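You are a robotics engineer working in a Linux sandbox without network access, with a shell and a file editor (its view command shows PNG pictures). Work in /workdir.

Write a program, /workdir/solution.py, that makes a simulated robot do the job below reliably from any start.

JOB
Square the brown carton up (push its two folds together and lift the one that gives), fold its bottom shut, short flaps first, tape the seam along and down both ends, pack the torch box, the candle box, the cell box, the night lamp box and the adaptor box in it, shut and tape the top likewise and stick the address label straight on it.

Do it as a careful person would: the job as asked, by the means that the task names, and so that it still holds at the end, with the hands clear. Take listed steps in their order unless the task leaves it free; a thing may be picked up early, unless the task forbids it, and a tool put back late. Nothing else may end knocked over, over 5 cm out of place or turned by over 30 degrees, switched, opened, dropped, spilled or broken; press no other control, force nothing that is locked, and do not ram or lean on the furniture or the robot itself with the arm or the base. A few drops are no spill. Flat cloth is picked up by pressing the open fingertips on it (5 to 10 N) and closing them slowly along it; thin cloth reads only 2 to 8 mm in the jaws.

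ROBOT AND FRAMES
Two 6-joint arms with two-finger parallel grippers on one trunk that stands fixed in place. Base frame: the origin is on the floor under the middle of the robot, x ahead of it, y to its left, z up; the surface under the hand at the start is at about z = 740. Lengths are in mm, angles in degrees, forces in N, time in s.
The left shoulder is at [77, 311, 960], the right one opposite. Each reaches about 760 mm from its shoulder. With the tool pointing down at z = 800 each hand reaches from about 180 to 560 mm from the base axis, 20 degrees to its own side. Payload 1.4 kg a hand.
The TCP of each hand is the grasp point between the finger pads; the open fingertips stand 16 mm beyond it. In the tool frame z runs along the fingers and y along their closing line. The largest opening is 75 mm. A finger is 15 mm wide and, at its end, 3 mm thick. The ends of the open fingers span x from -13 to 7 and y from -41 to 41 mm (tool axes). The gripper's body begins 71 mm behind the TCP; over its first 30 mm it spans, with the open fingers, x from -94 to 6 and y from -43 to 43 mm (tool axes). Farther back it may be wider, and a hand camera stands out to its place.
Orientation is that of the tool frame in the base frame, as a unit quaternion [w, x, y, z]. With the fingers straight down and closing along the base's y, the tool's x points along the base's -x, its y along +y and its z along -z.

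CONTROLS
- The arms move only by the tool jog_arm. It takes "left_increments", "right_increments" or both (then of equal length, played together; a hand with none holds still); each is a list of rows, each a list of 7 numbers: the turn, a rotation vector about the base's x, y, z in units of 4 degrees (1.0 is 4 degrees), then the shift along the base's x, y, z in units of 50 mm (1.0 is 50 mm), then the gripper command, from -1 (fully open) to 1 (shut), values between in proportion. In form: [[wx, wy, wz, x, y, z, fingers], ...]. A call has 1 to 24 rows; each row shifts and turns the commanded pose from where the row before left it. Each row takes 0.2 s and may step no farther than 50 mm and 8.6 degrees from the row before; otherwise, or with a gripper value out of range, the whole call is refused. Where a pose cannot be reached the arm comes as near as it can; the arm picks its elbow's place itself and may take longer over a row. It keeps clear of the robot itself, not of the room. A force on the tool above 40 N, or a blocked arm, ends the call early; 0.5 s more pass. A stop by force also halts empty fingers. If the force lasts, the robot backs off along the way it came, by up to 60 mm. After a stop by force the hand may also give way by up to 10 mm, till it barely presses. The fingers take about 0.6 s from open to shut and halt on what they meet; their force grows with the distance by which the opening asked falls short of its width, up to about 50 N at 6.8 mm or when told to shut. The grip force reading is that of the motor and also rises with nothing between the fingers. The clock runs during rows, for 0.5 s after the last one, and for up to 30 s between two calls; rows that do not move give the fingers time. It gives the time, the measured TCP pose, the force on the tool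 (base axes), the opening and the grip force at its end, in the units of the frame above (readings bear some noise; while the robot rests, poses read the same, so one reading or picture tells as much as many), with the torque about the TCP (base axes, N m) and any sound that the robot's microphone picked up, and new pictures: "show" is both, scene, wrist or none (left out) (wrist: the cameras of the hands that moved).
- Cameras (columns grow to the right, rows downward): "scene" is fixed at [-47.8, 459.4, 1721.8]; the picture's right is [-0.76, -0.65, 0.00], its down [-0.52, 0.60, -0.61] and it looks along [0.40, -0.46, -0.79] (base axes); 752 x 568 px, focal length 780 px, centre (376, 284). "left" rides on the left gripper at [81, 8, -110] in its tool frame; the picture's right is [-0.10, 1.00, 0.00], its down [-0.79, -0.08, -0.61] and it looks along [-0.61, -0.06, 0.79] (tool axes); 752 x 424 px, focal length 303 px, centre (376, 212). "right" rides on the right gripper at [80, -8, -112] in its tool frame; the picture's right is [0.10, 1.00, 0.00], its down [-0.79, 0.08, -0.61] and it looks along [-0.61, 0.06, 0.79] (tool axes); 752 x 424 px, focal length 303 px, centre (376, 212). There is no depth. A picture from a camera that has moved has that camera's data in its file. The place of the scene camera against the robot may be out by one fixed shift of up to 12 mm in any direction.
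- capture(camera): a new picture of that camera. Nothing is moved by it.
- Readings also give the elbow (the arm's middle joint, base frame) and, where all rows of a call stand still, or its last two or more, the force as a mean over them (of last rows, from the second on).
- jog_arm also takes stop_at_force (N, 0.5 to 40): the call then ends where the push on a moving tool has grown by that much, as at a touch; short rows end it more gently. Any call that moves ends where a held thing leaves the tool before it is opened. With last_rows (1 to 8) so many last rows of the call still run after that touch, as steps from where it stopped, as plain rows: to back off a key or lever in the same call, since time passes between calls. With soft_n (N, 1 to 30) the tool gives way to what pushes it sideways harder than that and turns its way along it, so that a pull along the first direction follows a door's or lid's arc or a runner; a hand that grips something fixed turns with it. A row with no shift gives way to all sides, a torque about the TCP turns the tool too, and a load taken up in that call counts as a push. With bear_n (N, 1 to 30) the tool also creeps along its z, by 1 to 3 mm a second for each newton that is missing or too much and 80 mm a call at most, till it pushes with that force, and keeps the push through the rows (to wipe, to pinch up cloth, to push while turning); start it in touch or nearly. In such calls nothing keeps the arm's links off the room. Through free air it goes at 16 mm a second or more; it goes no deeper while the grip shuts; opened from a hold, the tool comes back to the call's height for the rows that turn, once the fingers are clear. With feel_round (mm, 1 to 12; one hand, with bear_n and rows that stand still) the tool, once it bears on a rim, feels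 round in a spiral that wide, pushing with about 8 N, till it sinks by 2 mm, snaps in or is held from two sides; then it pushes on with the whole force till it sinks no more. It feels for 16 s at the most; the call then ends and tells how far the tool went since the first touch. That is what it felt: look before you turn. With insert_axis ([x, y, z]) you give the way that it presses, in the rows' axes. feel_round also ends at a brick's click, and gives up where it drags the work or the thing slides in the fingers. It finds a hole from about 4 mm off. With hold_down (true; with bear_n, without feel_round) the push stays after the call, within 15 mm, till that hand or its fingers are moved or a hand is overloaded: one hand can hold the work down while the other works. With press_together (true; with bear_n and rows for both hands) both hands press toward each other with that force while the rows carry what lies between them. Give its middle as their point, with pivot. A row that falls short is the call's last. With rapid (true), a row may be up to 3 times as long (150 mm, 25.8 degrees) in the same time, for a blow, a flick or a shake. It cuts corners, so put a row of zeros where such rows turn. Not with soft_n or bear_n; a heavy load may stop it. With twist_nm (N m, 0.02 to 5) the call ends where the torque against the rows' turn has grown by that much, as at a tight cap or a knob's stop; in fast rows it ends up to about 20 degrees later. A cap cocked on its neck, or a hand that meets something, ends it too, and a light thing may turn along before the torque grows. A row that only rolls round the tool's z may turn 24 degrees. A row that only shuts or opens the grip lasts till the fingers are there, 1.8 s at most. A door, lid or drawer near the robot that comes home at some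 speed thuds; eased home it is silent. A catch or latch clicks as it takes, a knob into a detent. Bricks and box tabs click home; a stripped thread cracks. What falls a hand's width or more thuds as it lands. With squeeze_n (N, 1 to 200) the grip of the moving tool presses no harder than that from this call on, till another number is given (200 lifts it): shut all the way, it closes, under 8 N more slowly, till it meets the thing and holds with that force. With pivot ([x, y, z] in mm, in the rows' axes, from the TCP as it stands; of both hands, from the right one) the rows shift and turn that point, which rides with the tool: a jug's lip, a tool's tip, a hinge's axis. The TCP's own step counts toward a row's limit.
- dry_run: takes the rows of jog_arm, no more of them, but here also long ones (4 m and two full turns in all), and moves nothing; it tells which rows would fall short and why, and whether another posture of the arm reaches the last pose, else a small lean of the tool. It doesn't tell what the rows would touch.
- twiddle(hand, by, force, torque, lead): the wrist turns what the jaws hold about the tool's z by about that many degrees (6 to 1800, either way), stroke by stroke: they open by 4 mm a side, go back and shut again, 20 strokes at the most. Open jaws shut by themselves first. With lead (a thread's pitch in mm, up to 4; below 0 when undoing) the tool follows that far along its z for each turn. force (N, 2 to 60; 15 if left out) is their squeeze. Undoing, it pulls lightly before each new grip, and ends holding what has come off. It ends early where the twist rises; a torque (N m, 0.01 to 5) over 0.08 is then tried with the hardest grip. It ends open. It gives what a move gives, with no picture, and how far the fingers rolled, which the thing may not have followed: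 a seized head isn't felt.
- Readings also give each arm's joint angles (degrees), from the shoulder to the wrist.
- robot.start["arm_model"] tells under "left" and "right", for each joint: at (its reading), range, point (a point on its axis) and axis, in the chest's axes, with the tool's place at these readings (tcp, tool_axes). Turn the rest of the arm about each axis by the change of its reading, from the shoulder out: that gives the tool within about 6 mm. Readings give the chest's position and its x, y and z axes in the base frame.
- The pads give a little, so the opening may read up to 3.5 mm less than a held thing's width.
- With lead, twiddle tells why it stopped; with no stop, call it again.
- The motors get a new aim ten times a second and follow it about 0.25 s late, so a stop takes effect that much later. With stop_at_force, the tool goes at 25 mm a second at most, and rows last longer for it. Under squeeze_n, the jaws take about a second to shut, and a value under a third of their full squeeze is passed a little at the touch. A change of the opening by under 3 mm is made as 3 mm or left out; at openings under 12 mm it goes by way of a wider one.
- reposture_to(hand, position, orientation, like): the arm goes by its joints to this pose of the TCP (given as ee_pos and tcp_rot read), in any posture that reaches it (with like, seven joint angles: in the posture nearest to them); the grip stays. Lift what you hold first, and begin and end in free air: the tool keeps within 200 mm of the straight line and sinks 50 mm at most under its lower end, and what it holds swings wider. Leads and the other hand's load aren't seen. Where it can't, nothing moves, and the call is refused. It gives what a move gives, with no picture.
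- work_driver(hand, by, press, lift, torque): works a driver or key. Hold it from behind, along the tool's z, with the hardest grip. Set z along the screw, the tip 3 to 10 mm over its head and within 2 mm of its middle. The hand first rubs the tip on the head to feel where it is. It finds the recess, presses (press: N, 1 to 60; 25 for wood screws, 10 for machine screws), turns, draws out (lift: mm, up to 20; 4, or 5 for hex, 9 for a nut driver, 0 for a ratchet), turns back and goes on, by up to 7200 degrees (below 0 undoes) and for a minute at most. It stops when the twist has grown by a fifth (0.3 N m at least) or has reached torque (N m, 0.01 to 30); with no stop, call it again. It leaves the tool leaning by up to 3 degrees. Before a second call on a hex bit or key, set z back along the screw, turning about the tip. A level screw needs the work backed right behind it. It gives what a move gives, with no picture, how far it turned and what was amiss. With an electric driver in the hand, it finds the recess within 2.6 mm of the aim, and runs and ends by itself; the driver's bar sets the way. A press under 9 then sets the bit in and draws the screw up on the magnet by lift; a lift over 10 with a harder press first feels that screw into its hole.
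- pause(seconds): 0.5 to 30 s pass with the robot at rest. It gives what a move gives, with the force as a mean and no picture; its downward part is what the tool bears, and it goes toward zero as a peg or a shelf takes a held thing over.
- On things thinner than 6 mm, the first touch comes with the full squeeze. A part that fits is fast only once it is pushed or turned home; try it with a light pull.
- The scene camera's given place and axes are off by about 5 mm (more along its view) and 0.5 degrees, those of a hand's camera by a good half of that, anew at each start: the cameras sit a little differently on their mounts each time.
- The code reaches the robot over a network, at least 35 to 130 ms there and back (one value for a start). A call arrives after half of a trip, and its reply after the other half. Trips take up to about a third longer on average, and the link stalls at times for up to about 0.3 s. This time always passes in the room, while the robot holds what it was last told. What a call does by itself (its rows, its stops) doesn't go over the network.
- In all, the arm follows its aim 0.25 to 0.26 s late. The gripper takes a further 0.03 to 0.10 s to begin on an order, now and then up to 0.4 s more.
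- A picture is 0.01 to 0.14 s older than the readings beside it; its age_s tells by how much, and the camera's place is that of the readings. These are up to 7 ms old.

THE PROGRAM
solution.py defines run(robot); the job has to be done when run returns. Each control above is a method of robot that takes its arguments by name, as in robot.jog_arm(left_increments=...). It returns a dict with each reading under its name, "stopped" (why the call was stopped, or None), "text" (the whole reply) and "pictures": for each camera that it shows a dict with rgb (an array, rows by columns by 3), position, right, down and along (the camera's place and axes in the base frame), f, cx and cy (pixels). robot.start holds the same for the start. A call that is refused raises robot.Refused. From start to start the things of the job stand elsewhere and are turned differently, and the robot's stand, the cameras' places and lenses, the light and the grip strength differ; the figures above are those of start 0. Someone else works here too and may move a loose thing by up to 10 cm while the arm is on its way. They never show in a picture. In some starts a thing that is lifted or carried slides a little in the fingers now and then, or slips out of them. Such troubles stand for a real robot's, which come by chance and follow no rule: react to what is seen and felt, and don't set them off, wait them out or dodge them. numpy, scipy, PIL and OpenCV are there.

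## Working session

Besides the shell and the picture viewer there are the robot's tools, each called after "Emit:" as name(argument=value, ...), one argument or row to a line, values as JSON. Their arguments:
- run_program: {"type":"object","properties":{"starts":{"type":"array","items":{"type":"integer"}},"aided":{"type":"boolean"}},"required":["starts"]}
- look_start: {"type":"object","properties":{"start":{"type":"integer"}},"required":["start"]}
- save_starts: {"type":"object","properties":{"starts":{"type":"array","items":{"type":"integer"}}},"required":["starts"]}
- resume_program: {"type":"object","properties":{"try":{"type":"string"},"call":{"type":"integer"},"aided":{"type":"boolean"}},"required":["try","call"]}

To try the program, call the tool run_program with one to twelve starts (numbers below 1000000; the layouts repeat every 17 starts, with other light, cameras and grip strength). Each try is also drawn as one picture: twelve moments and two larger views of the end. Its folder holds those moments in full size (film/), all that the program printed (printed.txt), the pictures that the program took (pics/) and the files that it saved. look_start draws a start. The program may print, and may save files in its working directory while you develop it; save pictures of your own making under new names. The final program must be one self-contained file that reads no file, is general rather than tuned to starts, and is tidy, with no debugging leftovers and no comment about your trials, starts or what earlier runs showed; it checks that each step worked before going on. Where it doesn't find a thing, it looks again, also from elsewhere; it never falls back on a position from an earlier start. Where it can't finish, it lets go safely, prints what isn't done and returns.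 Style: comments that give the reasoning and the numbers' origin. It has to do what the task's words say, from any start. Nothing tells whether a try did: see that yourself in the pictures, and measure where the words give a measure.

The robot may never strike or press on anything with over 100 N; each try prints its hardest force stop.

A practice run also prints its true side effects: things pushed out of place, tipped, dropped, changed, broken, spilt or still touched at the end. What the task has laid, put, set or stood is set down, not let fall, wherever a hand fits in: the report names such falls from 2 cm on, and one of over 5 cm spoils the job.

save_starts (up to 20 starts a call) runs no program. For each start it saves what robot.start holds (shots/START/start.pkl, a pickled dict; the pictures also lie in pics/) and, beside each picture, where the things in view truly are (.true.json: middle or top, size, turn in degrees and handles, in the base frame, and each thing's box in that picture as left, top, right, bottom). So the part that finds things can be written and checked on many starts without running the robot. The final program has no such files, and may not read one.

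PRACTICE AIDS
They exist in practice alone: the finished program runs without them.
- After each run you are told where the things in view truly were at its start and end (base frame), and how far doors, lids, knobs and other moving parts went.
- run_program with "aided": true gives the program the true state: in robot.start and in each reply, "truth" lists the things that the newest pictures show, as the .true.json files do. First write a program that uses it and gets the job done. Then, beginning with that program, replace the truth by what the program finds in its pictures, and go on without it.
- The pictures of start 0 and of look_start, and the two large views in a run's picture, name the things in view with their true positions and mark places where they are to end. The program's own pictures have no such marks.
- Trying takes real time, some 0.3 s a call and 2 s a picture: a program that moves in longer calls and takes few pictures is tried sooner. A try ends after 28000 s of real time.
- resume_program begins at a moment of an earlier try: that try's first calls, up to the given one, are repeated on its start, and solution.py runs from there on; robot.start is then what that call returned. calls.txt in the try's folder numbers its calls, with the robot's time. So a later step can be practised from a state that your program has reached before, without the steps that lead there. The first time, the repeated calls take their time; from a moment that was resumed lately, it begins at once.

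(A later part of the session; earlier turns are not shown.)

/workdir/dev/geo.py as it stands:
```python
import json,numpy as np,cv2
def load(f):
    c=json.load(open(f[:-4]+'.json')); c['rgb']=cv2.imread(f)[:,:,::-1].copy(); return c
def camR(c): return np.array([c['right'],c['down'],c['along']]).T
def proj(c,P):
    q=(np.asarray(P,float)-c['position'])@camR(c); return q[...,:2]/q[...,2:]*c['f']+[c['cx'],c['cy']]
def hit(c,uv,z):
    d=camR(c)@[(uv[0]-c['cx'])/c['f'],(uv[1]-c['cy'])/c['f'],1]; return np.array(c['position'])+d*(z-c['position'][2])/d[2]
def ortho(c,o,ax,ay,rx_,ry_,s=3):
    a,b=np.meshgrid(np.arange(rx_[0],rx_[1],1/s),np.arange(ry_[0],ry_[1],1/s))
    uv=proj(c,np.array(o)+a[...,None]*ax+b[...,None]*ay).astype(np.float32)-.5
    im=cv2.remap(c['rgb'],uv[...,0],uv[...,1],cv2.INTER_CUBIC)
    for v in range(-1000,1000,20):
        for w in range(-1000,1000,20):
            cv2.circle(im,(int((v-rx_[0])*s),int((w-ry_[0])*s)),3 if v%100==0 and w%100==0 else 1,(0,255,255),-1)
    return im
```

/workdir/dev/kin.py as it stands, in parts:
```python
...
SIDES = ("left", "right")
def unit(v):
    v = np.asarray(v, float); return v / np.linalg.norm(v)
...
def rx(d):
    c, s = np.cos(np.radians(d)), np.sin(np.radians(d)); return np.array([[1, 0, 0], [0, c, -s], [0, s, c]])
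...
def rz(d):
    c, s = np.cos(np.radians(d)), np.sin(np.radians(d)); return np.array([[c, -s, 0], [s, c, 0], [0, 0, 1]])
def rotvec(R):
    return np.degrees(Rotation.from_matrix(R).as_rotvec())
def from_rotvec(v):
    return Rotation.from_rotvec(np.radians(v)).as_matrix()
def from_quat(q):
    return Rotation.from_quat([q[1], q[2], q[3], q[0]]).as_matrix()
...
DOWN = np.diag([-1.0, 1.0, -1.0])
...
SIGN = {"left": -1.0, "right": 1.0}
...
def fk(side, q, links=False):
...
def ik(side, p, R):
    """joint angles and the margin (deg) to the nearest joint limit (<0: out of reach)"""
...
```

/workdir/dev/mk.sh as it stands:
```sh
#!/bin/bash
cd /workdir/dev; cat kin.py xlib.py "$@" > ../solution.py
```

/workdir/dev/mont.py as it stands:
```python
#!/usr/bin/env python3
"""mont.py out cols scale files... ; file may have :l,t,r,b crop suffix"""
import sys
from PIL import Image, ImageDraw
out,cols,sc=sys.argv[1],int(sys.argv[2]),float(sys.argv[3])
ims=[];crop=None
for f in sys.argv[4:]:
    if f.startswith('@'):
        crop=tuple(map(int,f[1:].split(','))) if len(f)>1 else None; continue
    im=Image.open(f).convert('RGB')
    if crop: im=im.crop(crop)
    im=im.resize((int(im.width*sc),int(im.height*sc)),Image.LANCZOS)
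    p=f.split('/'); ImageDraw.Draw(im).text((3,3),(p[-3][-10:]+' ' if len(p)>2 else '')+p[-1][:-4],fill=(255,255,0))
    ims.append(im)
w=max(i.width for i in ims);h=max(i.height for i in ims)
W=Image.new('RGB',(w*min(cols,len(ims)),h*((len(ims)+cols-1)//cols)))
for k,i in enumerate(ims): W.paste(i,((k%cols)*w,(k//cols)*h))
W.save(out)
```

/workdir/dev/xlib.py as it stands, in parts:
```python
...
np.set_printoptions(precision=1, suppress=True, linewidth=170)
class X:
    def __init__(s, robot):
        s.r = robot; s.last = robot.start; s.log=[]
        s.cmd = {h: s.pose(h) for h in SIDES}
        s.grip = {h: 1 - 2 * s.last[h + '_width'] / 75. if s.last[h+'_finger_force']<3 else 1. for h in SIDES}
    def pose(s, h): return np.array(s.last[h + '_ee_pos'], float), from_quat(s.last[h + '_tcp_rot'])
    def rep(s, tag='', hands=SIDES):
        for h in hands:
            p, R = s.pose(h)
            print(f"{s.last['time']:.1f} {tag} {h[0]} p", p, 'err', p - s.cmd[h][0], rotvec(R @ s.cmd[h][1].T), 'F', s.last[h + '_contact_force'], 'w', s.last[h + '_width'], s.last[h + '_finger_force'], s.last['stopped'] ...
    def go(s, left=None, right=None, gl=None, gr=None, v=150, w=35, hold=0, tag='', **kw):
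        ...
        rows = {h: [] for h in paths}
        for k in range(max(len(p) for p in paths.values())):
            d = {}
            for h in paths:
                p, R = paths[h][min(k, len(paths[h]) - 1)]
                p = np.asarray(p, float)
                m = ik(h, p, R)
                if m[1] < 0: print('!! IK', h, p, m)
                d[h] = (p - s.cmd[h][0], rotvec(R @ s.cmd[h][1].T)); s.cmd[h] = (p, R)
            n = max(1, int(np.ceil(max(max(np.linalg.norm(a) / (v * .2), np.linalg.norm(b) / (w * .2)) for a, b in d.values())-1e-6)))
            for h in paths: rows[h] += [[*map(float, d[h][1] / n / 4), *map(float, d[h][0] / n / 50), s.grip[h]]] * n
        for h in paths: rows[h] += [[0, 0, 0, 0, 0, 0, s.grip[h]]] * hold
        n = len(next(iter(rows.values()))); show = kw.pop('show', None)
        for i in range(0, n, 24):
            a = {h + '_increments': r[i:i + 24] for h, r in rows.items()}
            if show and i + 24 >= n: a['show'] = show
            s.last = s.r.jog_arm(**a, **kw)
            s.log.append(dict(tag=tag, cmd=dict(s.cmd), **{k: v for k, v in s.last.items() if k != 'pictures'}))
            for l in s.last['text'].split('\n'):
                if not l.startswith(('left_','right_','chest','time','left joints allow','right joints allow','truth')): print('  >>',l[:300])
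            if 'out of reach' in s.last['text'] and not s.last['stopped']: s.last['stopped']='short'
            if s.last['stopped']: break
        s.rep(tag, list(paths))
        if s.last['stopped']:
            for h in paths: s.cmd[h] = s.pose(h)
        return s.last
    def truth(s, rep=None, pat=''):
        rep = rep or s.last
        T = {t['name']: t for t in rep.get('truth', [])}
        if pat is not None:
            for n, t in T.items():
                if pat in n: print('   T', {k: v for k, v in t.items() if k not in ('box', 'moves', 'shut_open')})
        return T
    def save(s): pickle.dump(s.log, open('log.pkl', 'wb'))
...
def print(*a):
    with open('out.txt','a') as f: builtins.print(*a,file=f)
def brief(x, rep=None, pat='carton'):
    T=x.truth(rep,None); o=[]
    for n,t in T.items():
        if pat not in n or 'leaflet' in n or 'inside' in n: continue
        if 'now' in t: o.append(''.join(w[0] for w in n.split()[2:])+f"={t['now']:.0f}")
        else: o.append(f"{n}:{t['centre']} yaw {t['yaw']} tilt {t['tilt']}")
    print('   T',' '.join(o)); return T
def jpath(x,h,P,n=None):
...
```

```bash
cd /workdir/dev; cat > cal3.py <<'EOF'
import sys,pickle,json
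from kin import *
from scipy.optimize import least_squares
np.set_printoptions(precision=2,suppress=True,linewidth=170)
def torques(h,q):
    p,R,(s,e,w,c)=fk(h,q,True); g=np.array([0,0,-9.81e-3]); ay=rz(SIGN[h]*q[0])[:,1]
    ms=[(1.4,(s+e)/2),(1.0,(e+w)/2),(.45,(w+c)/2),(.4,c+R[:,2]*20),(.7,c+R[:,2]*70)]
    M=lambda o,k:sum(np.cross(x-o,m*g) for m,x in ms[k:])
    a5=-SIGN[h]*np.cross(unit(c-w),ay)
    return np.array([0,M(s,0)@ay,M(e,1)@ay,M(w,2)@ay,M(c,3)@a5,0])
for run in sys.argv[1:]:
  O=pickle.load(open(run+'/cal.pkl','rb'))
  for h in SIDES:
    V=[o for o in O if o['h']==h]
    for o in V:
        l=o['l'];p=np.array(l[h+'_ee_pos']);R=from_quat(l[h+'_tcp_rot']);o['q']=ik(h,p,R)[0];o['cR']=R.T@o['R'];o['cp']=R.T@(o['p']-p);o['tau']=torques(h,o['q'])
        o['Rt']=from_rotvec(o['x'][:3])@o['R'];o['pt']=o['p']+o['x'][3:]
        d=np.array([[a,b,1] for a in(-.9,0,.9) for b in(-.6,0,.3)]);dw=d@o['Rt'].T;o['d']=d;o['P']=o['pt']+dw*np.clip(abs((750-o['pt'][2])/dw[:,2:]),0,600)
    def res(x,pri=True):
        r=[]
        for o in V:
            p,R=fk(h,o['q']+x[:6]+np.r_[0,x[12:16],0]*o['tau']);q=(o['P']-p-R@(o['cp']+x[9:12]))@(R@from_rotvec(x[6:9])@o['cR'])
            r.append(((q[:,:2]/q[:,2:]-o['d'][:,:2])*303).ravel()/2)
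        if not pri: return np.array(r)*2
        return np.r_[np.concatenate(r),x[:6]/2,x[6:9]/.3,x[9:12]/2,x[12:]/[.3,.3,1,1]]
    x=least_squares(res,np.zeros(16)).x
    print(run[-7:],h[0],'off',x[:6],'cam',x[6:12],'sag',x[12:],'rms px',np.sqrt((res(x,False)**2).mean()).round(2),'mean dq',x[:6]+np.r_[0,x[12:16],0]*np.mean([o['tau'] for o in V],0))
print(V[0]['tau'],V[0]['cp'],V[0]['cR'])
EOF
python3 cal3.py ../runs/005_start{6,9,5}
python3 - <<'EOF'
import pickle
from kin import *; from geo import *
np.set_printoptions(precision=2,suppress=True,linewidth=170)
rows=[]
for h in SIDES:
  row=[]
  for s in range(8):
    d=pickle.load(open(f'../shots/{s}/start.pkl','rb'));c=d['pictures'][h];p=np.array(d[h+'_ee_pos']);R=from_quat(d[h+'_tcp_rot'])
    if s<5: print(h,s,R.T@(c['position']-p),rotvec(R.T@camR(c)),c['f'],c['cx'],c['cy'])
    im=cv2.resize(c['rgb'],None,fx=2,fy=2,interpolation=cv2.INTER_CUBIC)
    for y in(-37.5,37.5):
        for P in([0,y,16],[7,y,16],[0,y,0]):
            u=proj(c,p+R@P)*2; cv2.circle(im,tuple(u.astype(int)),2,(0,255,255),-1)
    row.append(im[260:460,560:980])
  rows+=[np.hstack(row[:4]),np.hstack(row[4:])]
cv2.imwrite('/tmp/a.png',np.vstack(rows)[:,:,::-1])
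EOF
```

```text
_start6 l off [-1.43  1.61 -0.19  1.97  1.   -2.45] cam [ 0.08 -0.6   0.11 -3.27 -1.26  0.21] sag [-0.06  0.02 -0.62 -1.77] rms px 1.76 mean dq [-1.43  0.98 -0.06  1.8   0.91 -2.45]
_start6 r off [ 0.47 -2.5  -1.98 -1.48 -0.97  2.98] cam [ 0.43 -0.09  0.11  0.45 -0.89  1.39] sag [0.18 0.58 0.37 2.17] rms px 1.98 mean dq [ 0.47 -1.58  0.92 -1.48 -0.81  2.98]
_start9 l off [ 0.08  0.56  1.05 -1.32  1.5   0.76] cam [-0.13  0.01 -0.03 -2.32  0.1   1.66] sag [ 0.01 -0.03  0.1  -1.43] rms px 1.45 mean dq [ 0.08  0.64  0.88 -1.28  1.48  0.76]
_start9 r off [-0.02  3.89 -0.74  2.65  0.96  1.52] cam [-0.19 -0.27  0.15 -1.48 -2.48  4.03] sag [-0.25 -0.36  0.6  -2.2 ] rms px 2.3 mean dq [-0.02  2.28 -2.53  2.67  0.87  1.52]
_start5 l off [ 0.39 -1.91  1.13 -1.62  1.14  0.13] cam [ 0.16 -0.    0.1  -4.65 -2.39  2.22] sag [0.08 0.05 0.16 0.73] rms px 1.38 mean dq [ 0.39 -1.13  1.41 -1.58  1.14  0.13]
_start5 r off [ 0.05  1.89 -3.    1.65  0.43  0.15] cam [-0.16 -0.06  0.04  0.94 -0.74 -2.16] sag [ 0.01  0.09  1.07 -0.55] rms px 2.08 mean dq [ 0.05  1.96 -2.55  1.85  0.42  0.15]
[ 0.    7.61  5.19  0.3  -0.12  0.  ] [  79.82   -7.9  -110.83] [[ 0.1  -0.79 -0.61]
 [ 1.    0.08  0.06]
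 [-0.   -0.61  0.79]]
left 0 [  81.18    7.7  -109.16] [-28.47 -31.48  91.78] 303.3 376.0 212.0
left 1 [  79.62    8.12 -110.21] [-28.43 -31.39  91.74] 303.3 376.0 212.0
left 2 [  79.77    7.5  -110.58] [-28.49 -31.33  91.81] 303.3 376.0 212.0
left 3 [  80.4     8.01 -110.39] [-28.46 -31.45  91.73] 303.3 376.0 212.0
left 4 [  80.29    7.98 -110.07] [-28.64 -31.36  91.87] 303.3 376.0 212.0
right 0 [  80.28   -7.94 -110.81] [-30.64 -27.73  81.15] 303.3 376.0 212.0
right 1 [  80.57   -7.82 -110.64] [-30.68 -27.82  81.12] 303.3 376.0 212.0
right 2 [  80.28   -7.47 -110.92] [-30.59 -27.83  81.21] 303.3 376.0 212.0
right 3 [  79.79   -7.76 -111.14] [-30.46 -27.77  81.07] 303.3 376.0 212.0
right 4 [  79.92   -8.18 -110.56] [-30.77 -27.79  81.14] 303.3 376.0 212.0
```

View /tmp/a.png

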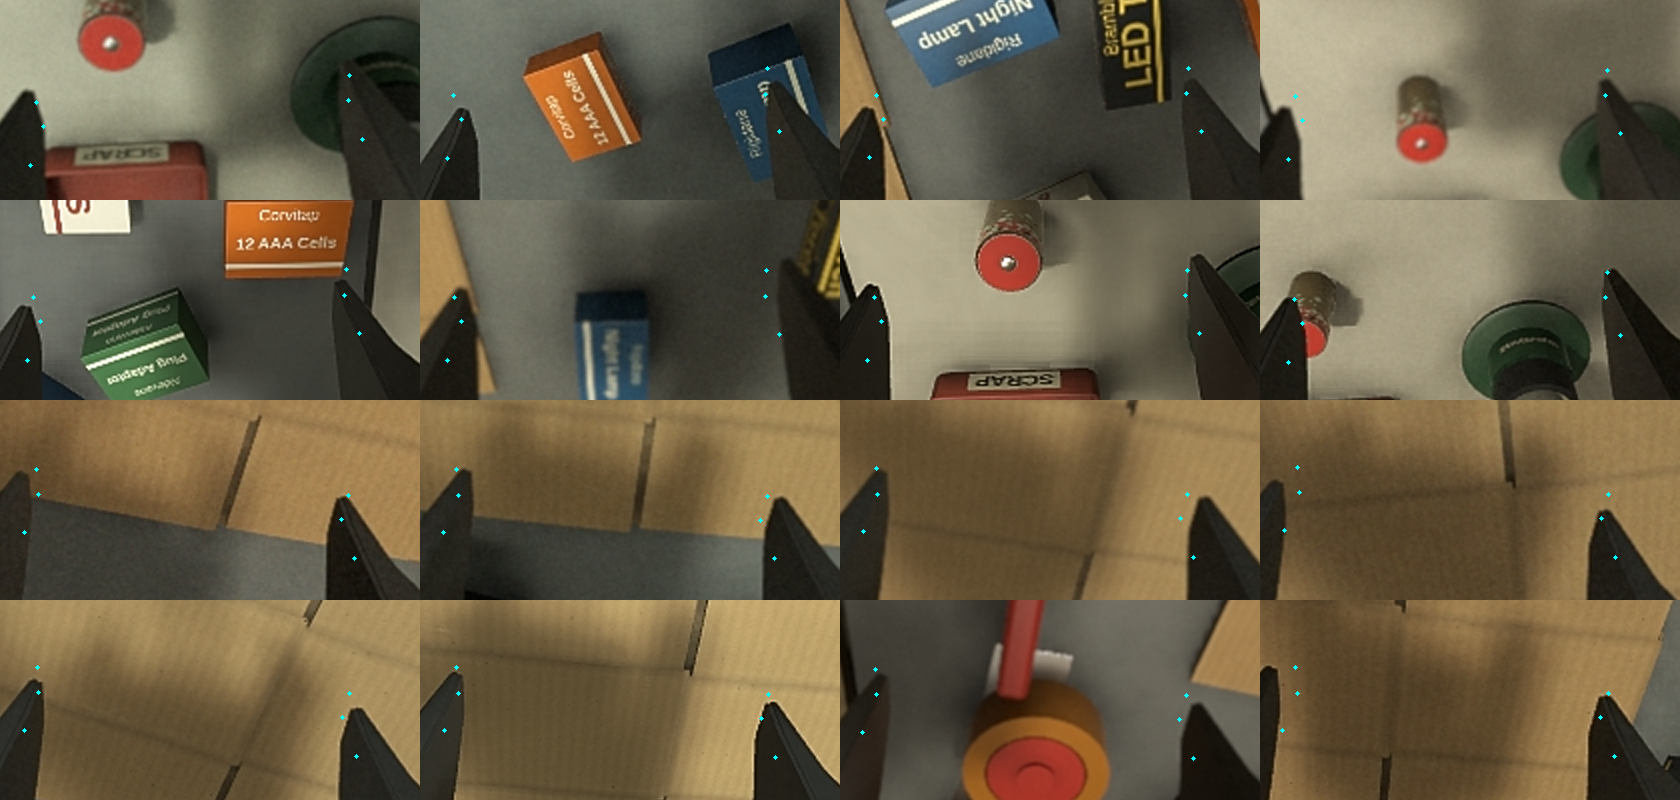

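```bash
cd /workdir/dev; sed 's|x\[12:\]/\[.3,.3,1,1\]|x[12:]/.0001|' cal3.py > cal3b.py; python3 cal3b.py ../runs/005_start{6,9,5} | head -6 | cut -c1-150
```

```text
_start6 l off [-1.48  0.52 -0.2   2.27  0.83 -2.5 ] cam [ 0.   -0.44  0.1  -4.14 -1.22  3.81] sag [-0.  0. -0. -0.] rms px 1.85 mean dq [-1.48  0.52 -
_start6 r off [ 0.3  -1.13  1.07 -1.92 -0.96  2.82] cam [ 0.48 -0.17  0.08  0.95 -0.44 -0.74] sag [ 0.  0. -0.  0.] rms px 2.38 mean dq [ 0.3  -1.13  
_start9 l off [ 0.04  0.28  0.88 -1.01  1.41  0.73] cam [-0.16  0.08 -0.02 -2.68  0.02  4.4 ] sag [ 0.  0.  0. -0.] rms px 1.5 mean dq [ 0.04  0.28  0
_start9 r off [-0.26  2.01 -2.99  3.31  0.75  1.31] cam [-0.13 -0.18  0.12 -1.61 -1.93  6.86] sag [-0.  0.  0. -0.] rms px 2.82 mean dq [-0.26  2.01 -
_start5 l off [ 0.36 -0.79  1.17 -1.57  1.11  0.12] cam [ 0.12 -0.1   0.11 -4.02 -2.56  1.05] sag [ 0. -0. -0.  0.] rms px 1.48 mean dq [ 0.36 -0.79  
_start5 r off [-0.09  1.81 -2.14  1.5   0.31  0.03] cam [-0.12 -0.01  0.02  0.83 -0.15 -3.06] sag [-0.  0.  0. -0.] rms px 2.28 mean dq [-0.09  1.81 -
```

```bash
cd /workdir/dev; python3 - <<'EOF'
s=open('xlib.py').read()
s=s.replace("class X:","""OFF={'left':np.array([-1.48,0.52,-0.2,2.27,0.83,-2.5]),'right':np.array([0.3,-1.13,1.07,-1.92,-0.96,2.82])}
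def true_of(h,p,R): return fk(h,ik(h,p,R)[0]+OFF[h])
def read_of(h,p,R): return fk(h,ik(h,p,R)[0]-OFF[h])
class X:""")
s=s.replace("def pose(s, h): return np.array(s.last[h + '_ee_pos'], float), from_quat(s.last[h + '_tcp_rot'])","def pose(s, h): return true_of(h,np.array(s.last[h + '_ee_pos'], float), from_quat(s.last[h + '_tcp_rot']))")
s=s.replace("d[h] = (p - s.cmd[h][0], rotvec(R @ s.cmd[h][1].T)); s.cmd[h] = (p, R)","a=read_of(h,*s.cmd[h]); b=read_of(h,p,R); d[h] = (b[0]-a[0], rotvec(b[1] @ a[1].T)); s.cmd[h] = (p, R)")
s=s.replace("""print(f"{s.last['time']:.1f} {tag} {h[0]} p", p, 'err', p - s.cmd[h][0], rotvec(R @ s.cmd[h][1].T), 'F', s.last[h + '_contact_force'], 'w', s.last[h + '_width'], s.last[h + '_finger_force'], s.last['stopped'] or '')""",
"""I=lambda v:','.join(str(int(round(a))) for a in v); print(f"#{len(s.log)} {tag} {h[0]} p", I(p), 'e', I(p - s.cmd[h][0]), I(rotvec(R @ s.cmd[h][1].T)), 'F', I(s.last[h + '_contact_force']), 'w', s.last[h + '_width'], s.last['stopped'] or '')""")
s=s.replace("""    T=x.truth(rep,None); o=[]
    for n,t in T.items():""","""    T=x.truth(rep,None); o=[]
    for n,t in sorted(T.items()):""").replace("""if 'now' in t: o.append(""","""if 'now' in t: o.append('' if abs(t['now'])<.5 or 'back wall' in n else """).replace("' '.join(o)","' '.join(filter(None,o))")
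s+="def tip(p,R,at=(0,0,16.)): return (np.asarray(p,float)-R@at,R)\n"
open('xlib.py','w').write(s)
EOF
cat > e3.py <<'EOF'
def run(robot):
    x = X(robot)
    T=brief(x); c=np.array(T['brown carton']['centre']); c[2]=740; A=rz(T['brown carton']['yaw']+90)
    W=lambda a,b,z: c+A@[a,b,z]
    RL=A@rx(-25)@rz(0)@DOWN
    RR=A@rx(25)@DOWN
    x.go(left=tip(W(0,120,60),RL),right=tip(W(0,-275,60),RR),gl=0,gr=0)
    x.go(left=tip(W(0,120,-10),RL),right=tip(W(0,-275,0),RR),v=60)
    for y in (-255,-240,-225):
        x.go(right=tip(W(0,y,3),RR),left=x.cmd['left'],v=30,show='scene',tag=str(y)); brief(x)
    for a,r in ((5,122),(10,122),(20,122),(35,125),(50,130),(70,135),(90,135),(105,135)):
        x.go(right=tip(W(0,-104-r*np.cos(np.radians(a)),r*np.sin(np.radians(a))),RR),left=x.cmd['left'],v=50,show='both' if a in(20,90) else 'scene',tag=str(a)); brief(x)
    x.go(right=tip(W(0,-160,120),RR),v=50,show='scene'); brief(x)
    x.go(right=tip(W(0,-230,80),RR),v=50,show='scene'); brief(x)
    robot.pause(seconds=5); brief(x,robot.capture(camera='scene'))
    x.save()
EOF
./mk.sh e3.py
```

```text
(no output)
```

Emit:
run_program(
  starts=[6],
  aided=true,
)

```text
start 6: the program ran to its end; ended at 31 s after 17 calls; force stops 0; side effects: parcel is still touched; picture: runs/006_start6/film.png
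truly, at the start (base frame, mm): brown carton middle [321.0, -77.0, 742.0], turned -100.0 degrees; torch box middle [348.0, 267.0, 759.0], turned 23.0 degrees; brown carton inside top [277.0, -70.0, 818.0], turned -100.0 degrees; candle box middle [276.0, 131.0, 755.0], turned 118.0 degrees; cell box middle [535.0, 255.0, 752.0], turned 121.0 degrees; night lamp box middle [479.0, 121.0, 760.0], turned 17.0 degrees; adaptor box middle [550.0, -137.0, 760.0], turned 76.0 degrees; address label middle [560.0, -283.0, 815.0], turned -107.0 degrees; leaking battery middle [325.0, 430.0, 771.0], turned -90.0 degrees; lantern hood middle [405.0, 580.0, 874.0], turned -90.0 degrees; lantern globe middle [405.0, 580.0, 834.0], turned -90.0 degrees; reflector middle [405.0, 580.0, 820.0], turned -90.0 degrees; lamp unit middle [405.0, 580.0, 821.0], turned -90.0 degrees; screw collar middle [405.0, 580.0, 797.0], turned -90.0 degrees; lantern base middle [405.0, 580.0, 766.0], turned -90.0 degrees; scrap tray middle [475.0, 415.0, 755.0], turned -93.0 degrees
truly, at the end (base frame, mm): brown carton middle [335.0, -44.0, 742.0], turned -98.0 degrees; torch box middle [348.0, 267.0, 759.0], turned 23.0 degrees; brown carton inside top [291.0, -37.0, 818.0], turned -98.0 degrees; candle box middle [277.0, 143.0, 755.0], turned 121.0 degrees; cell box middle [535.0, 255.0, 752.0], turned 121.0 degrees; night lamp box middle [479.0, 121.0, 760.0], turned 17.0 degrees; adaptor box middle [550.0, -137.0, 760.0], turned 76.0 degrees; address label middle [560.0, -283.0, 815.0], turned -107.0 degrees; brown carton left wall middle [340.0, -9.0, 748.0], turned to 2.0 degrees (shut 90.0, open 0.0); brown carton left top flap middle [424.0, -22.0, 748.0], turned to 0.2 degrees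 (shut 90.0, open 0.0); brown carton right wall middle [307.0, -227.0, 744.0], turned to 2.0 degrees (shut 90.0, open 0.0); brown carton left bottom flap middle [256.0, 3.0, 748.0], turned to -0.2 degrees (shut 90.0, open 0.0); brown carton right bottom flap middle [223.0, -214.0, 745.0], turned to 0.3 degrees (shut 90.0, open 0.0); brown carton back wall middle [313.0, -192.0, 751.0], turned to 178.0 degrees (shut 90.0, open 0.0); brown carton front top flap middle [423.0, -57.0, 742.0], turned to 0.2 degrees (shut 90.0, open 0.0); brown carton front bottom flap middle [247.0, -31.0, 742.0], turned to 0.4 degrees (shut 90.0, open 0.0)
truly, parts that move: brown carton left wall turns from 90 (shut) to 0 (open) degrees: 2 at the start, 2 to 2 on the way, 2 at the end; brown carton right wall turns from 90 (shut) to 0 (open) degrees: 2 at the start, 2 to 2 on the way, 2 at the end; brown carton left top flap turns from 90 (shut) to 0 (open) degrees: 0 at the start, 0 to 0.2 on the way, 0.2 at the end; brown carton left bottom flap turns from 90 (shut) to 0 (open) degrees: 0 at the start, -0.2 to 0 on the way, -0.2 at the end; brown carton right bottom flap turns from 90 (shut) to 0 (open) degrees: -0 at the start, -0 to 0.3 on the way, 0.3 at the end; brown carton right top flap turns from 90 (shut) to 0 (open) degrees: -0 at the start, -0 to -0 on the way, -0 at the end; brown carton back wall turns from 90 (shut) to 0 (open) degrees: 178 at the start, 178 to 178 on the way, 178 at the end; brown carton front top flap turns from 90 (shut) to 0 (open) degrees: 0 at the start, 0 to 0.2 on the way, 0.2 at the end
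```

```bash
cd /workdir; cat > dev/last.sh <<'EOF'
ls -d /workdir/runs/*/ | tail -1
EOF
cd $(sh dev/last.sh); cat out.txt; cd pics; /workdir/dev/mont.py /tmp/a.png 3 0.65 008_left.png 008_right.png 008_scene.png 012_left.png 012_right.png 012_scene.png
```

```text
   T brown carton:[321.0, -77.0, 742.0] yaw -100.0 tilt 0
#1  l p 344,50,817 e 1,3,2 1,0,0 F -4,2,0 w 0.0 
#1  r p 272,-357,816 e 0,-3,2 -1,0,0 F -1,-1,1 w 0.0 
#2  l p 348,47,753 e 5,-1,8 0,-1,0 F 0,1,5 w 0.0 
#2  r p 273,-358,759 e 1,-3,5 -1,0,0 F 2,0,3 w 0.0 
#3 -255 l p 348,47,753 e 5,-1,8 0,-1,0 F 0,1,4 w 0.0 
#3 -255 r p 274,-337,757 e -2,-2,0 0,1,0 F 2,-1,-2 w 0.0 
   T brown carton:[321.0, -77.0, 742.0] yaw -100.0 tilt 0 lw=2 rw=2
#4 -240 l p 348,47,753 e 5,-1,8 0,-1,0 F 0,2,3 w 0.0 
#4 -240 r p 276,-330,757 e -2,-10,0 -2,0,0 F 0,-5,0 w 0.0 
   T brown carton:[322.0, -75.0, 742.0] yaw -100.0 tilt 0 lw=2 rw=2
#5 -225 l p 348,47,753 e 5,0,8 0,-1,0 F 0,2,4 w 0.0 
#5 -225 r p 278,-329,757 e -3,-23,-1 -5,1,1 F -1,-9,5 w 0.0 
   T brown carton:[322.0, -74.0, 742.0] yaw -99.0 tilt 0 lw=2 rw=2
#6 5 l p 348,48,753 e 5,0,8 0,-1,0 F -2,3,5 w 0.0 
#6 5 r p 280,-329,760 e -1,-23,-5 -5,0,1 F 1,-6,-3 w 0.0 
   T brown carton:[323.0, -74.0, 743.0] yaw -99.0 tilt 0 lw=2 rw=2
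#7 10 l p 348,48,753 e 5,0,8 0,-1,0 F 0,2,4 w 0.0 
#7 10 r p 281,-328,769 e 0,-24,-6 -6,-1,1 F -1,-6,-1 w 0.0 
   T brown carton:[323.0, -74.0, 746.0] yaw -99.0 tilt 2 lw=2 rw=2
#8 20 l p 348,48,753 e 5,0,8 0,-1,0 F 0,1,4 w 0.0 
#8 20 r p 282,-326,788 e 0,-27,-8 -7,-1,1 F -2,-8,-2 w 0.0 
   T brown carton:[323.0, -73.0, 751.0] yaw -99.0 tilt 5 lw=2 rw=2
#9 35 l p 348,49,753 e 5,1,8 0,0,0 F -1,2,5 w 0.0 
#9 35 r p 284,-321,817 e 0,-34,-10 -8,-1,1 F -2,-10,-1 w 0.0 
   T brown carton:[324.0, -71.0, 760.0] yaw -99.0 tilt 9 lw=2 rw=2
#10 50 l p 349,51,753 e 6,3,8 0,0,0 F 0,4,6 w 0.0 
#10 50 r p 287,-313,845 e 0,-45,-9 -11,0,1 F 0,-15,1 w 0.0 
   T brown carton:[325.0, -68.0, 768.0] yaw -98.0 tilt 14 lw=2 rw=2
#11 70 l p 351,57,753 e 8,9,8 1,-1,0 F 1,7,7 w 0.0 
#11 70 r p 285,-296,870 e -9,-65,-11 -17,1,1 F -2,-20,4 w 0.0 
   T brown carton:[326.0, -59.0, 776.0] yaw -99.0 tilt 18 lw=2 rw=2
#12 90 l p 353,66,753 e 10,18,8 2,-1,0 F 2,9,9 w 0.0 
#12 90 r p 277,-280,875 e -25,-94,-15 -25,4,0 F -5,-24,6 w 0.0 
   T brown carton:[325.0, -48.0, 777.0] yaw -102.0 tilt 18 lw=2 rw=2
  >> stops so far: 1
  >> stopped in row 4 (right hand): the arm was blocked (hand on something outside); the commanded pose is now the measured one
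#13 105 l p 356,78,754 e 13,31,9 5,-2,0 F 0,0,0 w 0.0 stopped in row 4 (right hand): the arm was blocked (hand on something outside); the commanded pose is now the measured one
#13 105 r p 272,-282,873 e -36,-130,-12 -35,6,1 F 0,-1,0 w 0.0 stopped in row 4 (right hand): the arm was blocked (hand on something outside); the commanded pose is now the measured one
   T brown carton:[335.0, -44.0, 742.0] yaw -98.0 tilt 0 lw=2 rw=2
  >> stops so far: 1
#14  r p 298,-229,876 e 6,12,2 3,-1,-2 F 1,1,1 w 0.0 
   T brown carton:[335.0, -44.0, 742.0] yaw -98.0 tilt 0 lw=2 rw=2
  >> stops so far: 1
#15  r p 287,-296,835 e 7,14,0 4,-1,-2 F -1,2,0 w 0.0 
   T brown carton:[335.0, -44.0, 742.0] yaw -98.0 tilt 0 lw=2 rw=2
   T brown carton:[335.0, -44.0, 742.0] yaw -98.0 tilt 0 lw=2 rw=2Traceback (most recent call last):
  File "/workdir/dev/mont.py", line 10, in <module>
    im=Image.open(f).convert('RGB')
       ~~~~~~~~~~^^^
    fp = builtins.open(filename, "rb")
FileNotFoundError: [Errno 2] No such file or directory: '008_left.png'
```

View /tmp/a.png

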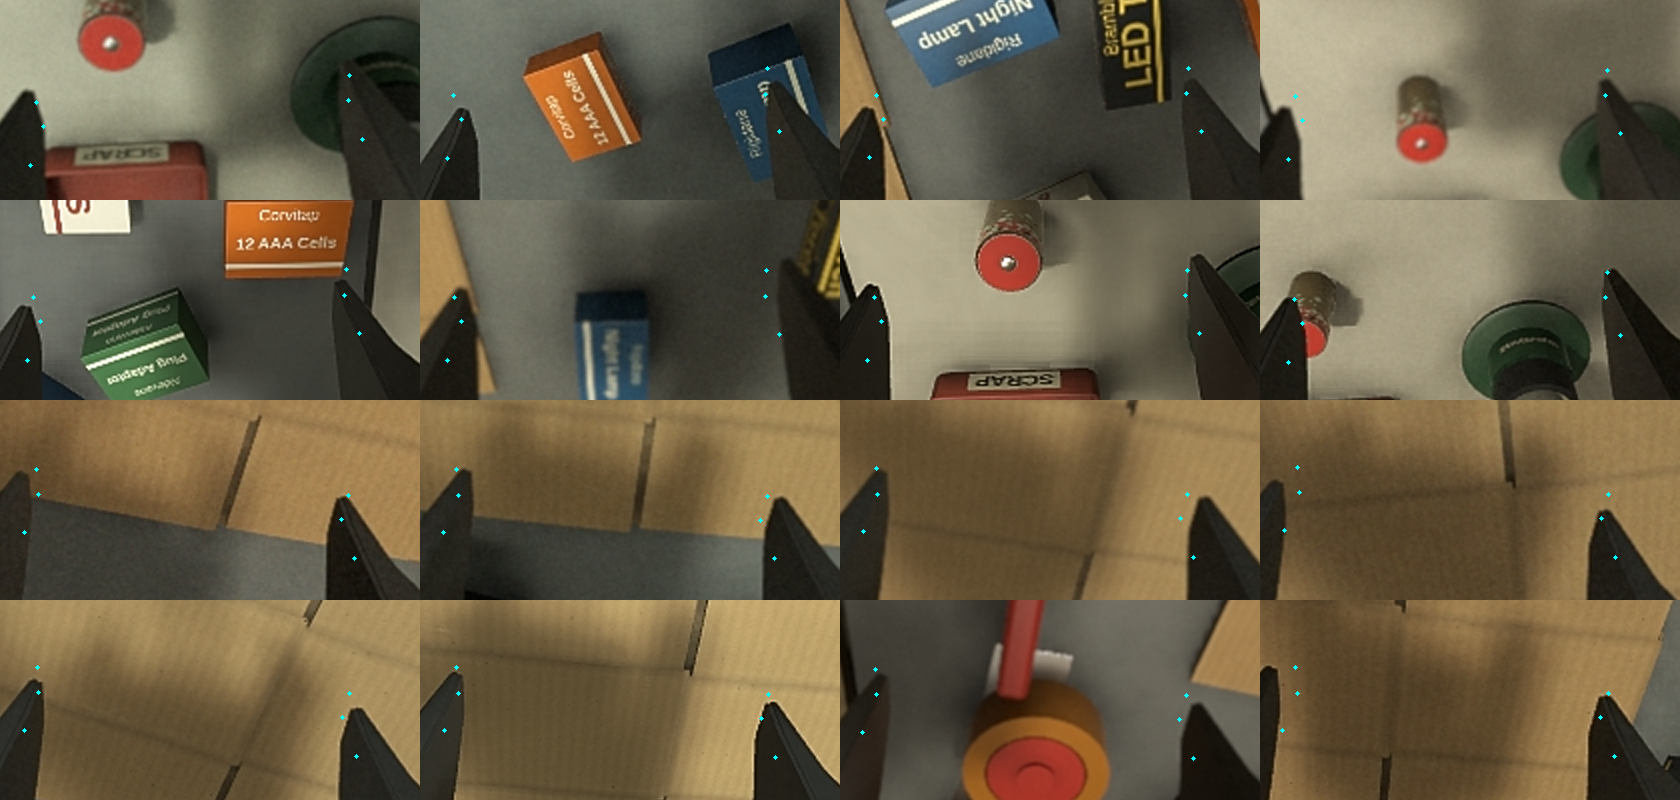

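```bash
cd /workdir/dev; cat >> kin.py <<'EOF'
def jacobian(side, q, at=(0, 0, 0)):
    p, R = fk(side, q); J = np.zeros((6, 6))
    for i in range(6):
        p2, R2 = fk(side, q + np.eye(6)[i] * .01)
        J[:3, i] = (p2 + R2 @ at - p - R @ at) / 1000 / np.radians(.01); J[3:, i] = rotvec(R2 @ R.T) / .01
    return J
EOF
python3 - <<'EOF'
exec(open('kin.py').read()); exec(open('xlib.py').read().split('import builtins')[0])
np.set_printoptions(precision=2)
L=pickle.load(open('../runs/006_start6/log.pkl','rb'))[:12]
E=[];T=[]
for l in L:
  for h in SIDES:
    q=ik(h,np.array(l[h+'_ee_pos']),from_quat(l[h+'_tcp_rot']))[0]; qc=ik(h,*l['cmd'][h])[0]-OFF[h]
    E.append(np.radians(q-qc));T.append(jacobian(h,q).T@np.r_[l[h+'_contact_force'],l[h+'_moment']])
E=np.array(E);T=np.array(T);k=(E*T).sum(0)/(E*E).sum(0);print('kp',k,'res',(T-E*k).std(0),abs(T).max(0))
for r in('6','9','5'):
  L=pickle.load(open(f'../runs/005_start{r}/log.pkl','rb'))
  for h in SIDES:
    E=np.array([ik(h,np.array(l[h+'_ee_pos']),from_quat(l[h+'_tcp_rot']))[0]-ik(h,*l['cmd'][h])[0] for l in L if l['tag']=='v'+h]);E=E[abs(E).max(1)<5]
    print(h,'free-air joint error mean',E.mean(0),'sd',E.std(0))
L=pickle.load(open('../runs/006_start6/log.pkl','rb'));S={}
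c=np.array([321,-77,740]);A=rz(-10)
for l in L[:3]:
    for t in l['truth']:
        if 'pivot' in t:S[t['name']]=t
import json
c=np.array([360,-115,740]);S={}
for l in pickle.load(open('../runs/005_start9/log.pkl','rb')):
    for t in l['truth']:
        if 'pivot' in t or 'feeder' in t['name'] or 'leafl' in t['name'] or 'roll' in t['name']:S[t['name']]=t
for n,t in S.items():print(n,*((t['centre']-c,t['pivot']-c) if 'pivot' in t else (t['centre'],t['size'],t['yaw'],t['tilt'])))
EOF
cd ../runs/006_start6/pics; ls *t.png;  /workdir/dev/mont.py /tmp/a.png 2 2.5 @230,90,530,260 $(ls *t.png | tail -4)
```

```text
kp [63.91 76.5  50.06 10.09 11.06  9.34] res [0.38 0.53 0.57 0.38 0.19 0.05] [5.24 2.88 1.66 1.68 4.29 1.01]
left free-air joint error mean [-0.16  0.07  0.36 -0.19 -0.   -0.16] sd [0.2  0.82 0.71 0.47 0.38 0.32]
right free-air joint error mean [-0.01 -0.11  0.1   0.12  0.11 -0.08] sd [0.28 0.59 0.68 0.38 0.34 0.49]
left free-air joint error mean [-0.06  0.03  0.4  -0.28 -0.02 -0.09] sd [0.23 0.78 0.99 0.63 0.4  0.34]
right free-air joint error mean [-0.08  0.11  0.2  -0.18 -0.02 -0.16] sd [0.22 0.49 0.47 0.22 0.3  0.38]
left free-air joint error mean [ 0.   -0.08  0.1   0.06 -0.06 -0.  ] sd [0.23 0.69 0.4  0.3  0.3  0.4 ]
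right free-air joint error mean [ 0.05  0.25 -0.17  0.18  0.04  0.15] sd [0.18 0.69 0.51 0.32 0.28 0.32]
brown carton left wall [ 0. 35.  8.] [  0. -40.   9.]
brown carton left bottom flap [-85.  35.   8.] [-47.  35.   8.]
brown carton front bottom flap [-89.   0.   2.] [-51.   0.   2.]
brown carton left top flap [85. 35.  8.] [47. 35.  8.]
brown carton front top flap [89.  0.  2.] [51.  0.  2.]
brown carton back wall [   0. -150.   11.] [   0. -260.    9.]
brown carton back bottom flap [ -89. -150.   11.] [ -51. -150.   11.]
brown carton back top flap [  89. -150.   11.] [  51. -150.   11.]
brown carton right wall [   0. -185.    4.] [   0. -110.    3.]
brown carton right top flap [  85. -185.    4.] [  47. -185.    4.]
000_left.png
000_right.png
009_left.png
009_right.png
013_left.png
013_right.png
```

View /tmp/a.png

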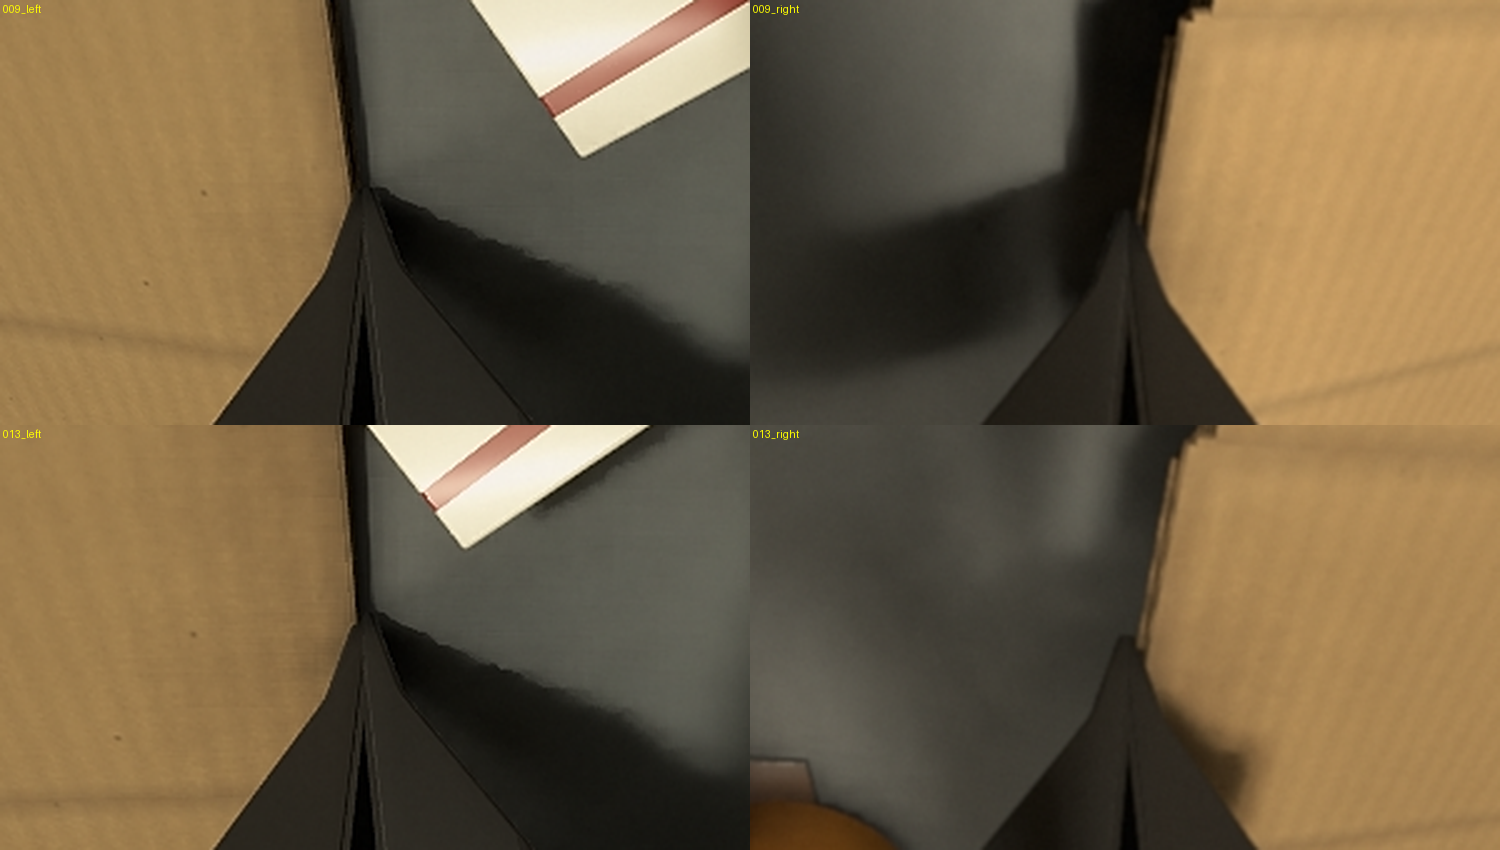

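```bash
cd /workdir/dev; cat >> xlib.py <<'EOF'
KP=np.array([80,80,80,10,10,10.])
def push(h,P,F,at=(0,0,16.)):
    q=ik(h,*P)[0]; return fk(h,q+np.degrees(jacobian(h,q,at)[:3].T@F/KP))
def settle(x,n=2,**T):
    for i in range(n):
        x.go(**{h:(x.cmd[h][0]+(P[0]-x.pose(h)[0]),x.cmd[h][1]) for h,P in T.items()},tag='settle')
EOF
sed -i "s/={t\['now'\]:.0f}/={t['now']:.1f}/; s/'left joints allow','right joints allow','truth'/'left joints allow','right joints allow','truth','stops so'/" xlib.py
cat > e3.py <<'EOF'
def run(robot):
    x = X(robot)
    T=brief(x)
    for al,ar,zr in ((25,25,8),(12,12,2),(50,50,7),(0,0,2)):
        print('=====',al,ar,zr)
        c=np.array(T['brown carton']['centre']); c[2]=740; A=rz(T['brown carton']['yaw']+90)
        W=lambda a,b,z: c+A@[a,b,z]
        RL=A@rx(-al)@DOWN; RR=A@rx(ar)@DOWN
        x.go(left=[tip(W(0,120,50),RL),tip(W(0,120,-6),RL)],right=[tip(W(0,-272,50),RR),tip(W(0,-272,zr),RR)],gl=0,gr=0,v=100)
        PL=tip(W(0,114,-4),RL);PR=tip(W(0,-262,zr),RR)
        for F in (8,20,32):
            x.go(left=push('left',PL,A@[0,-F,0]),right=push('right',PR,A@[0,F,0]),v=40,show='scene',tag=str(F)); T2=brief(x)
            if any(t.get('now',0)>4 and 't wall' in n for n,t in T2.items()): return
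        x.go(left=PL,right=PR,v=80)
        x.go(left=tip(W(0,160,80),RL),right=tip(W(0,-290,80),RR),show='scene'); T=brief(x)
EOF
./mk.sh e3.py
```

```text
(no output)
```

Emit:
run_program(
  starts=[6],
  aided=true,
)

```text
start 6: the program ran to its end; ended at 50 s after 25 calls; force stops 0; side effects: none; picture: runs/007_start6/film.png
truly, at the start (base frame, mm): brown carton middle [321.0, -77.0, 742.0], turned -100.0 degrees; torch box middle [348.0, 267.0, 759.0], turned 23.0 degrees; brown carton inside top [277.0, -70.0, 818.0], turned -100.0 degrees; candle box middle [276.0, 131.0, 755.0], turned 118.0 degrees; cell box middle [535.0, 255.0, 752.0], turned 121.0 degrees; night lamp box middle [479.0, 121.0, 760.0], turned 17.0 degrees; adaptor box middle [550.0, -137.0, 760.0], turned 76.0 degrees; address label middle [560.0, -283.0, 815.0], turned -107.0 degrees; leaking battery middle [325.0, 430.0, 771.0], turned -90.0 degrees; lantern hood middle [405.0, 580.0, 874.0], turned -90.0 degrees; lantern globe middle [405.0, 580.0, 834.0], turned -90.0 degrees; reflector middle [405.0, 580.0, 820.0], turned -90.0 degrees; lamp unit middle [405.0, 580.0, 821.0], turned -90.0 degrees; screw collar middle [405.0, 580.0, 797.0], turned -90.0 degrees; lantern base middle [405.0, 580.0, 766.0], turned -90.0 degrees; scrap tray middle [475.0, 415.0, 755.0], turned -93.0 degrees
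truly, at the end (base frame, mm): brown carton middle [324.0, -72.0, 742.0], turned -104.0 degrees; torch box middle [348.0, 267.0, 759.0], turned 23.0 degrees; brown carton inside top [281.0, -61.0, 818.0], turned -104.0 degrees; candle box middle [276.0, 131.0, 755.0], turned 118.0 degrees; cell box middle [535.0, 255.0, 752.0], turned 121.0 degrees; night lamp box middle [479.0, 121.0, 760.0], turned 17.0 degrees; adaptor box middle [550.0, -137.0, 760.0], turned 76.0 degrees; address label middle [560.0, -283.0, 815.0], turned -107.0 degrees; brown carton right wall middle [278.0, -252.0, 744.0], turned to 2.0 degrees (shut 90.0, open 0.0); brown carton left wall middle [333.0, -38.0, 748.0], turned to 2.0 degrees (shut 90.0, open 0.0); brown carton back wall middle [287.0, -218.0, 751.0], turned to 178.0 degrees (shut 90.0, open 0.0); brown carton right bottom flap middle [196.0, -230.0, 744.0], turned to 0.1 degrees (shut 90.0, open 0.0); brown carton left top flap middle [415.0, -60.0, 748.0], turned to 0.1 degrees (shut 90.0, open 0.0); brown carton left bottom flap middle [251.0, -17.0, 748.0], turned to 0.1 degrees (shut 90.0, open 0.0); brown carton back top flap middle [373.0, -240.0, 751.0], turned to 0.2 degrees (shut 90.0, open 0.0); brown carton back bottom flap middle [201.0, -195.0, 751.0], turned to 0.1 degrees (shut 90.0, open 0.0)
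truly, parts that move: brown carton left wall turns from 90 (shut) to 0 (open) degrees: 2 at the start, 2 to 2 on the way, 2 at the end; brown carton right wall turns from 90 (shut) to 0 (open) degrees: 2 at the start, 2 to 2 on the way, 2 at the end; brown carton left top flap turns from 90 (shut) to 0 (open) degrees: 0 at the start, 0 to 0.1 on the way, 0.1 at the end; brown carton left bottom flap turns from 90 (shut) to 0 (open) degrees: 0 at the start, 0 to 0.1 on the way, 0.1 at the end; brown carton right bottom flap turns from 90 (shut) to 0 (open) degrees: -0 at the start, -0 to 0.1 on the way, 0.1 at the end; brown carton right top flap turns from 90 (shut) to 0 (open) degrees: -0 at the start, -0 to 0.1 on the way, 0.1 at the end; brown carton back wall turns from 90 (shut) to 0 (open) degrees: 178 at the start, 178 to 178 on the way, 178 at the end; brown carton front top flap turns from 90 (shut) to 0 (open) degrees: 0 at the start, 0 to 0 on the way, 0 at the end
```

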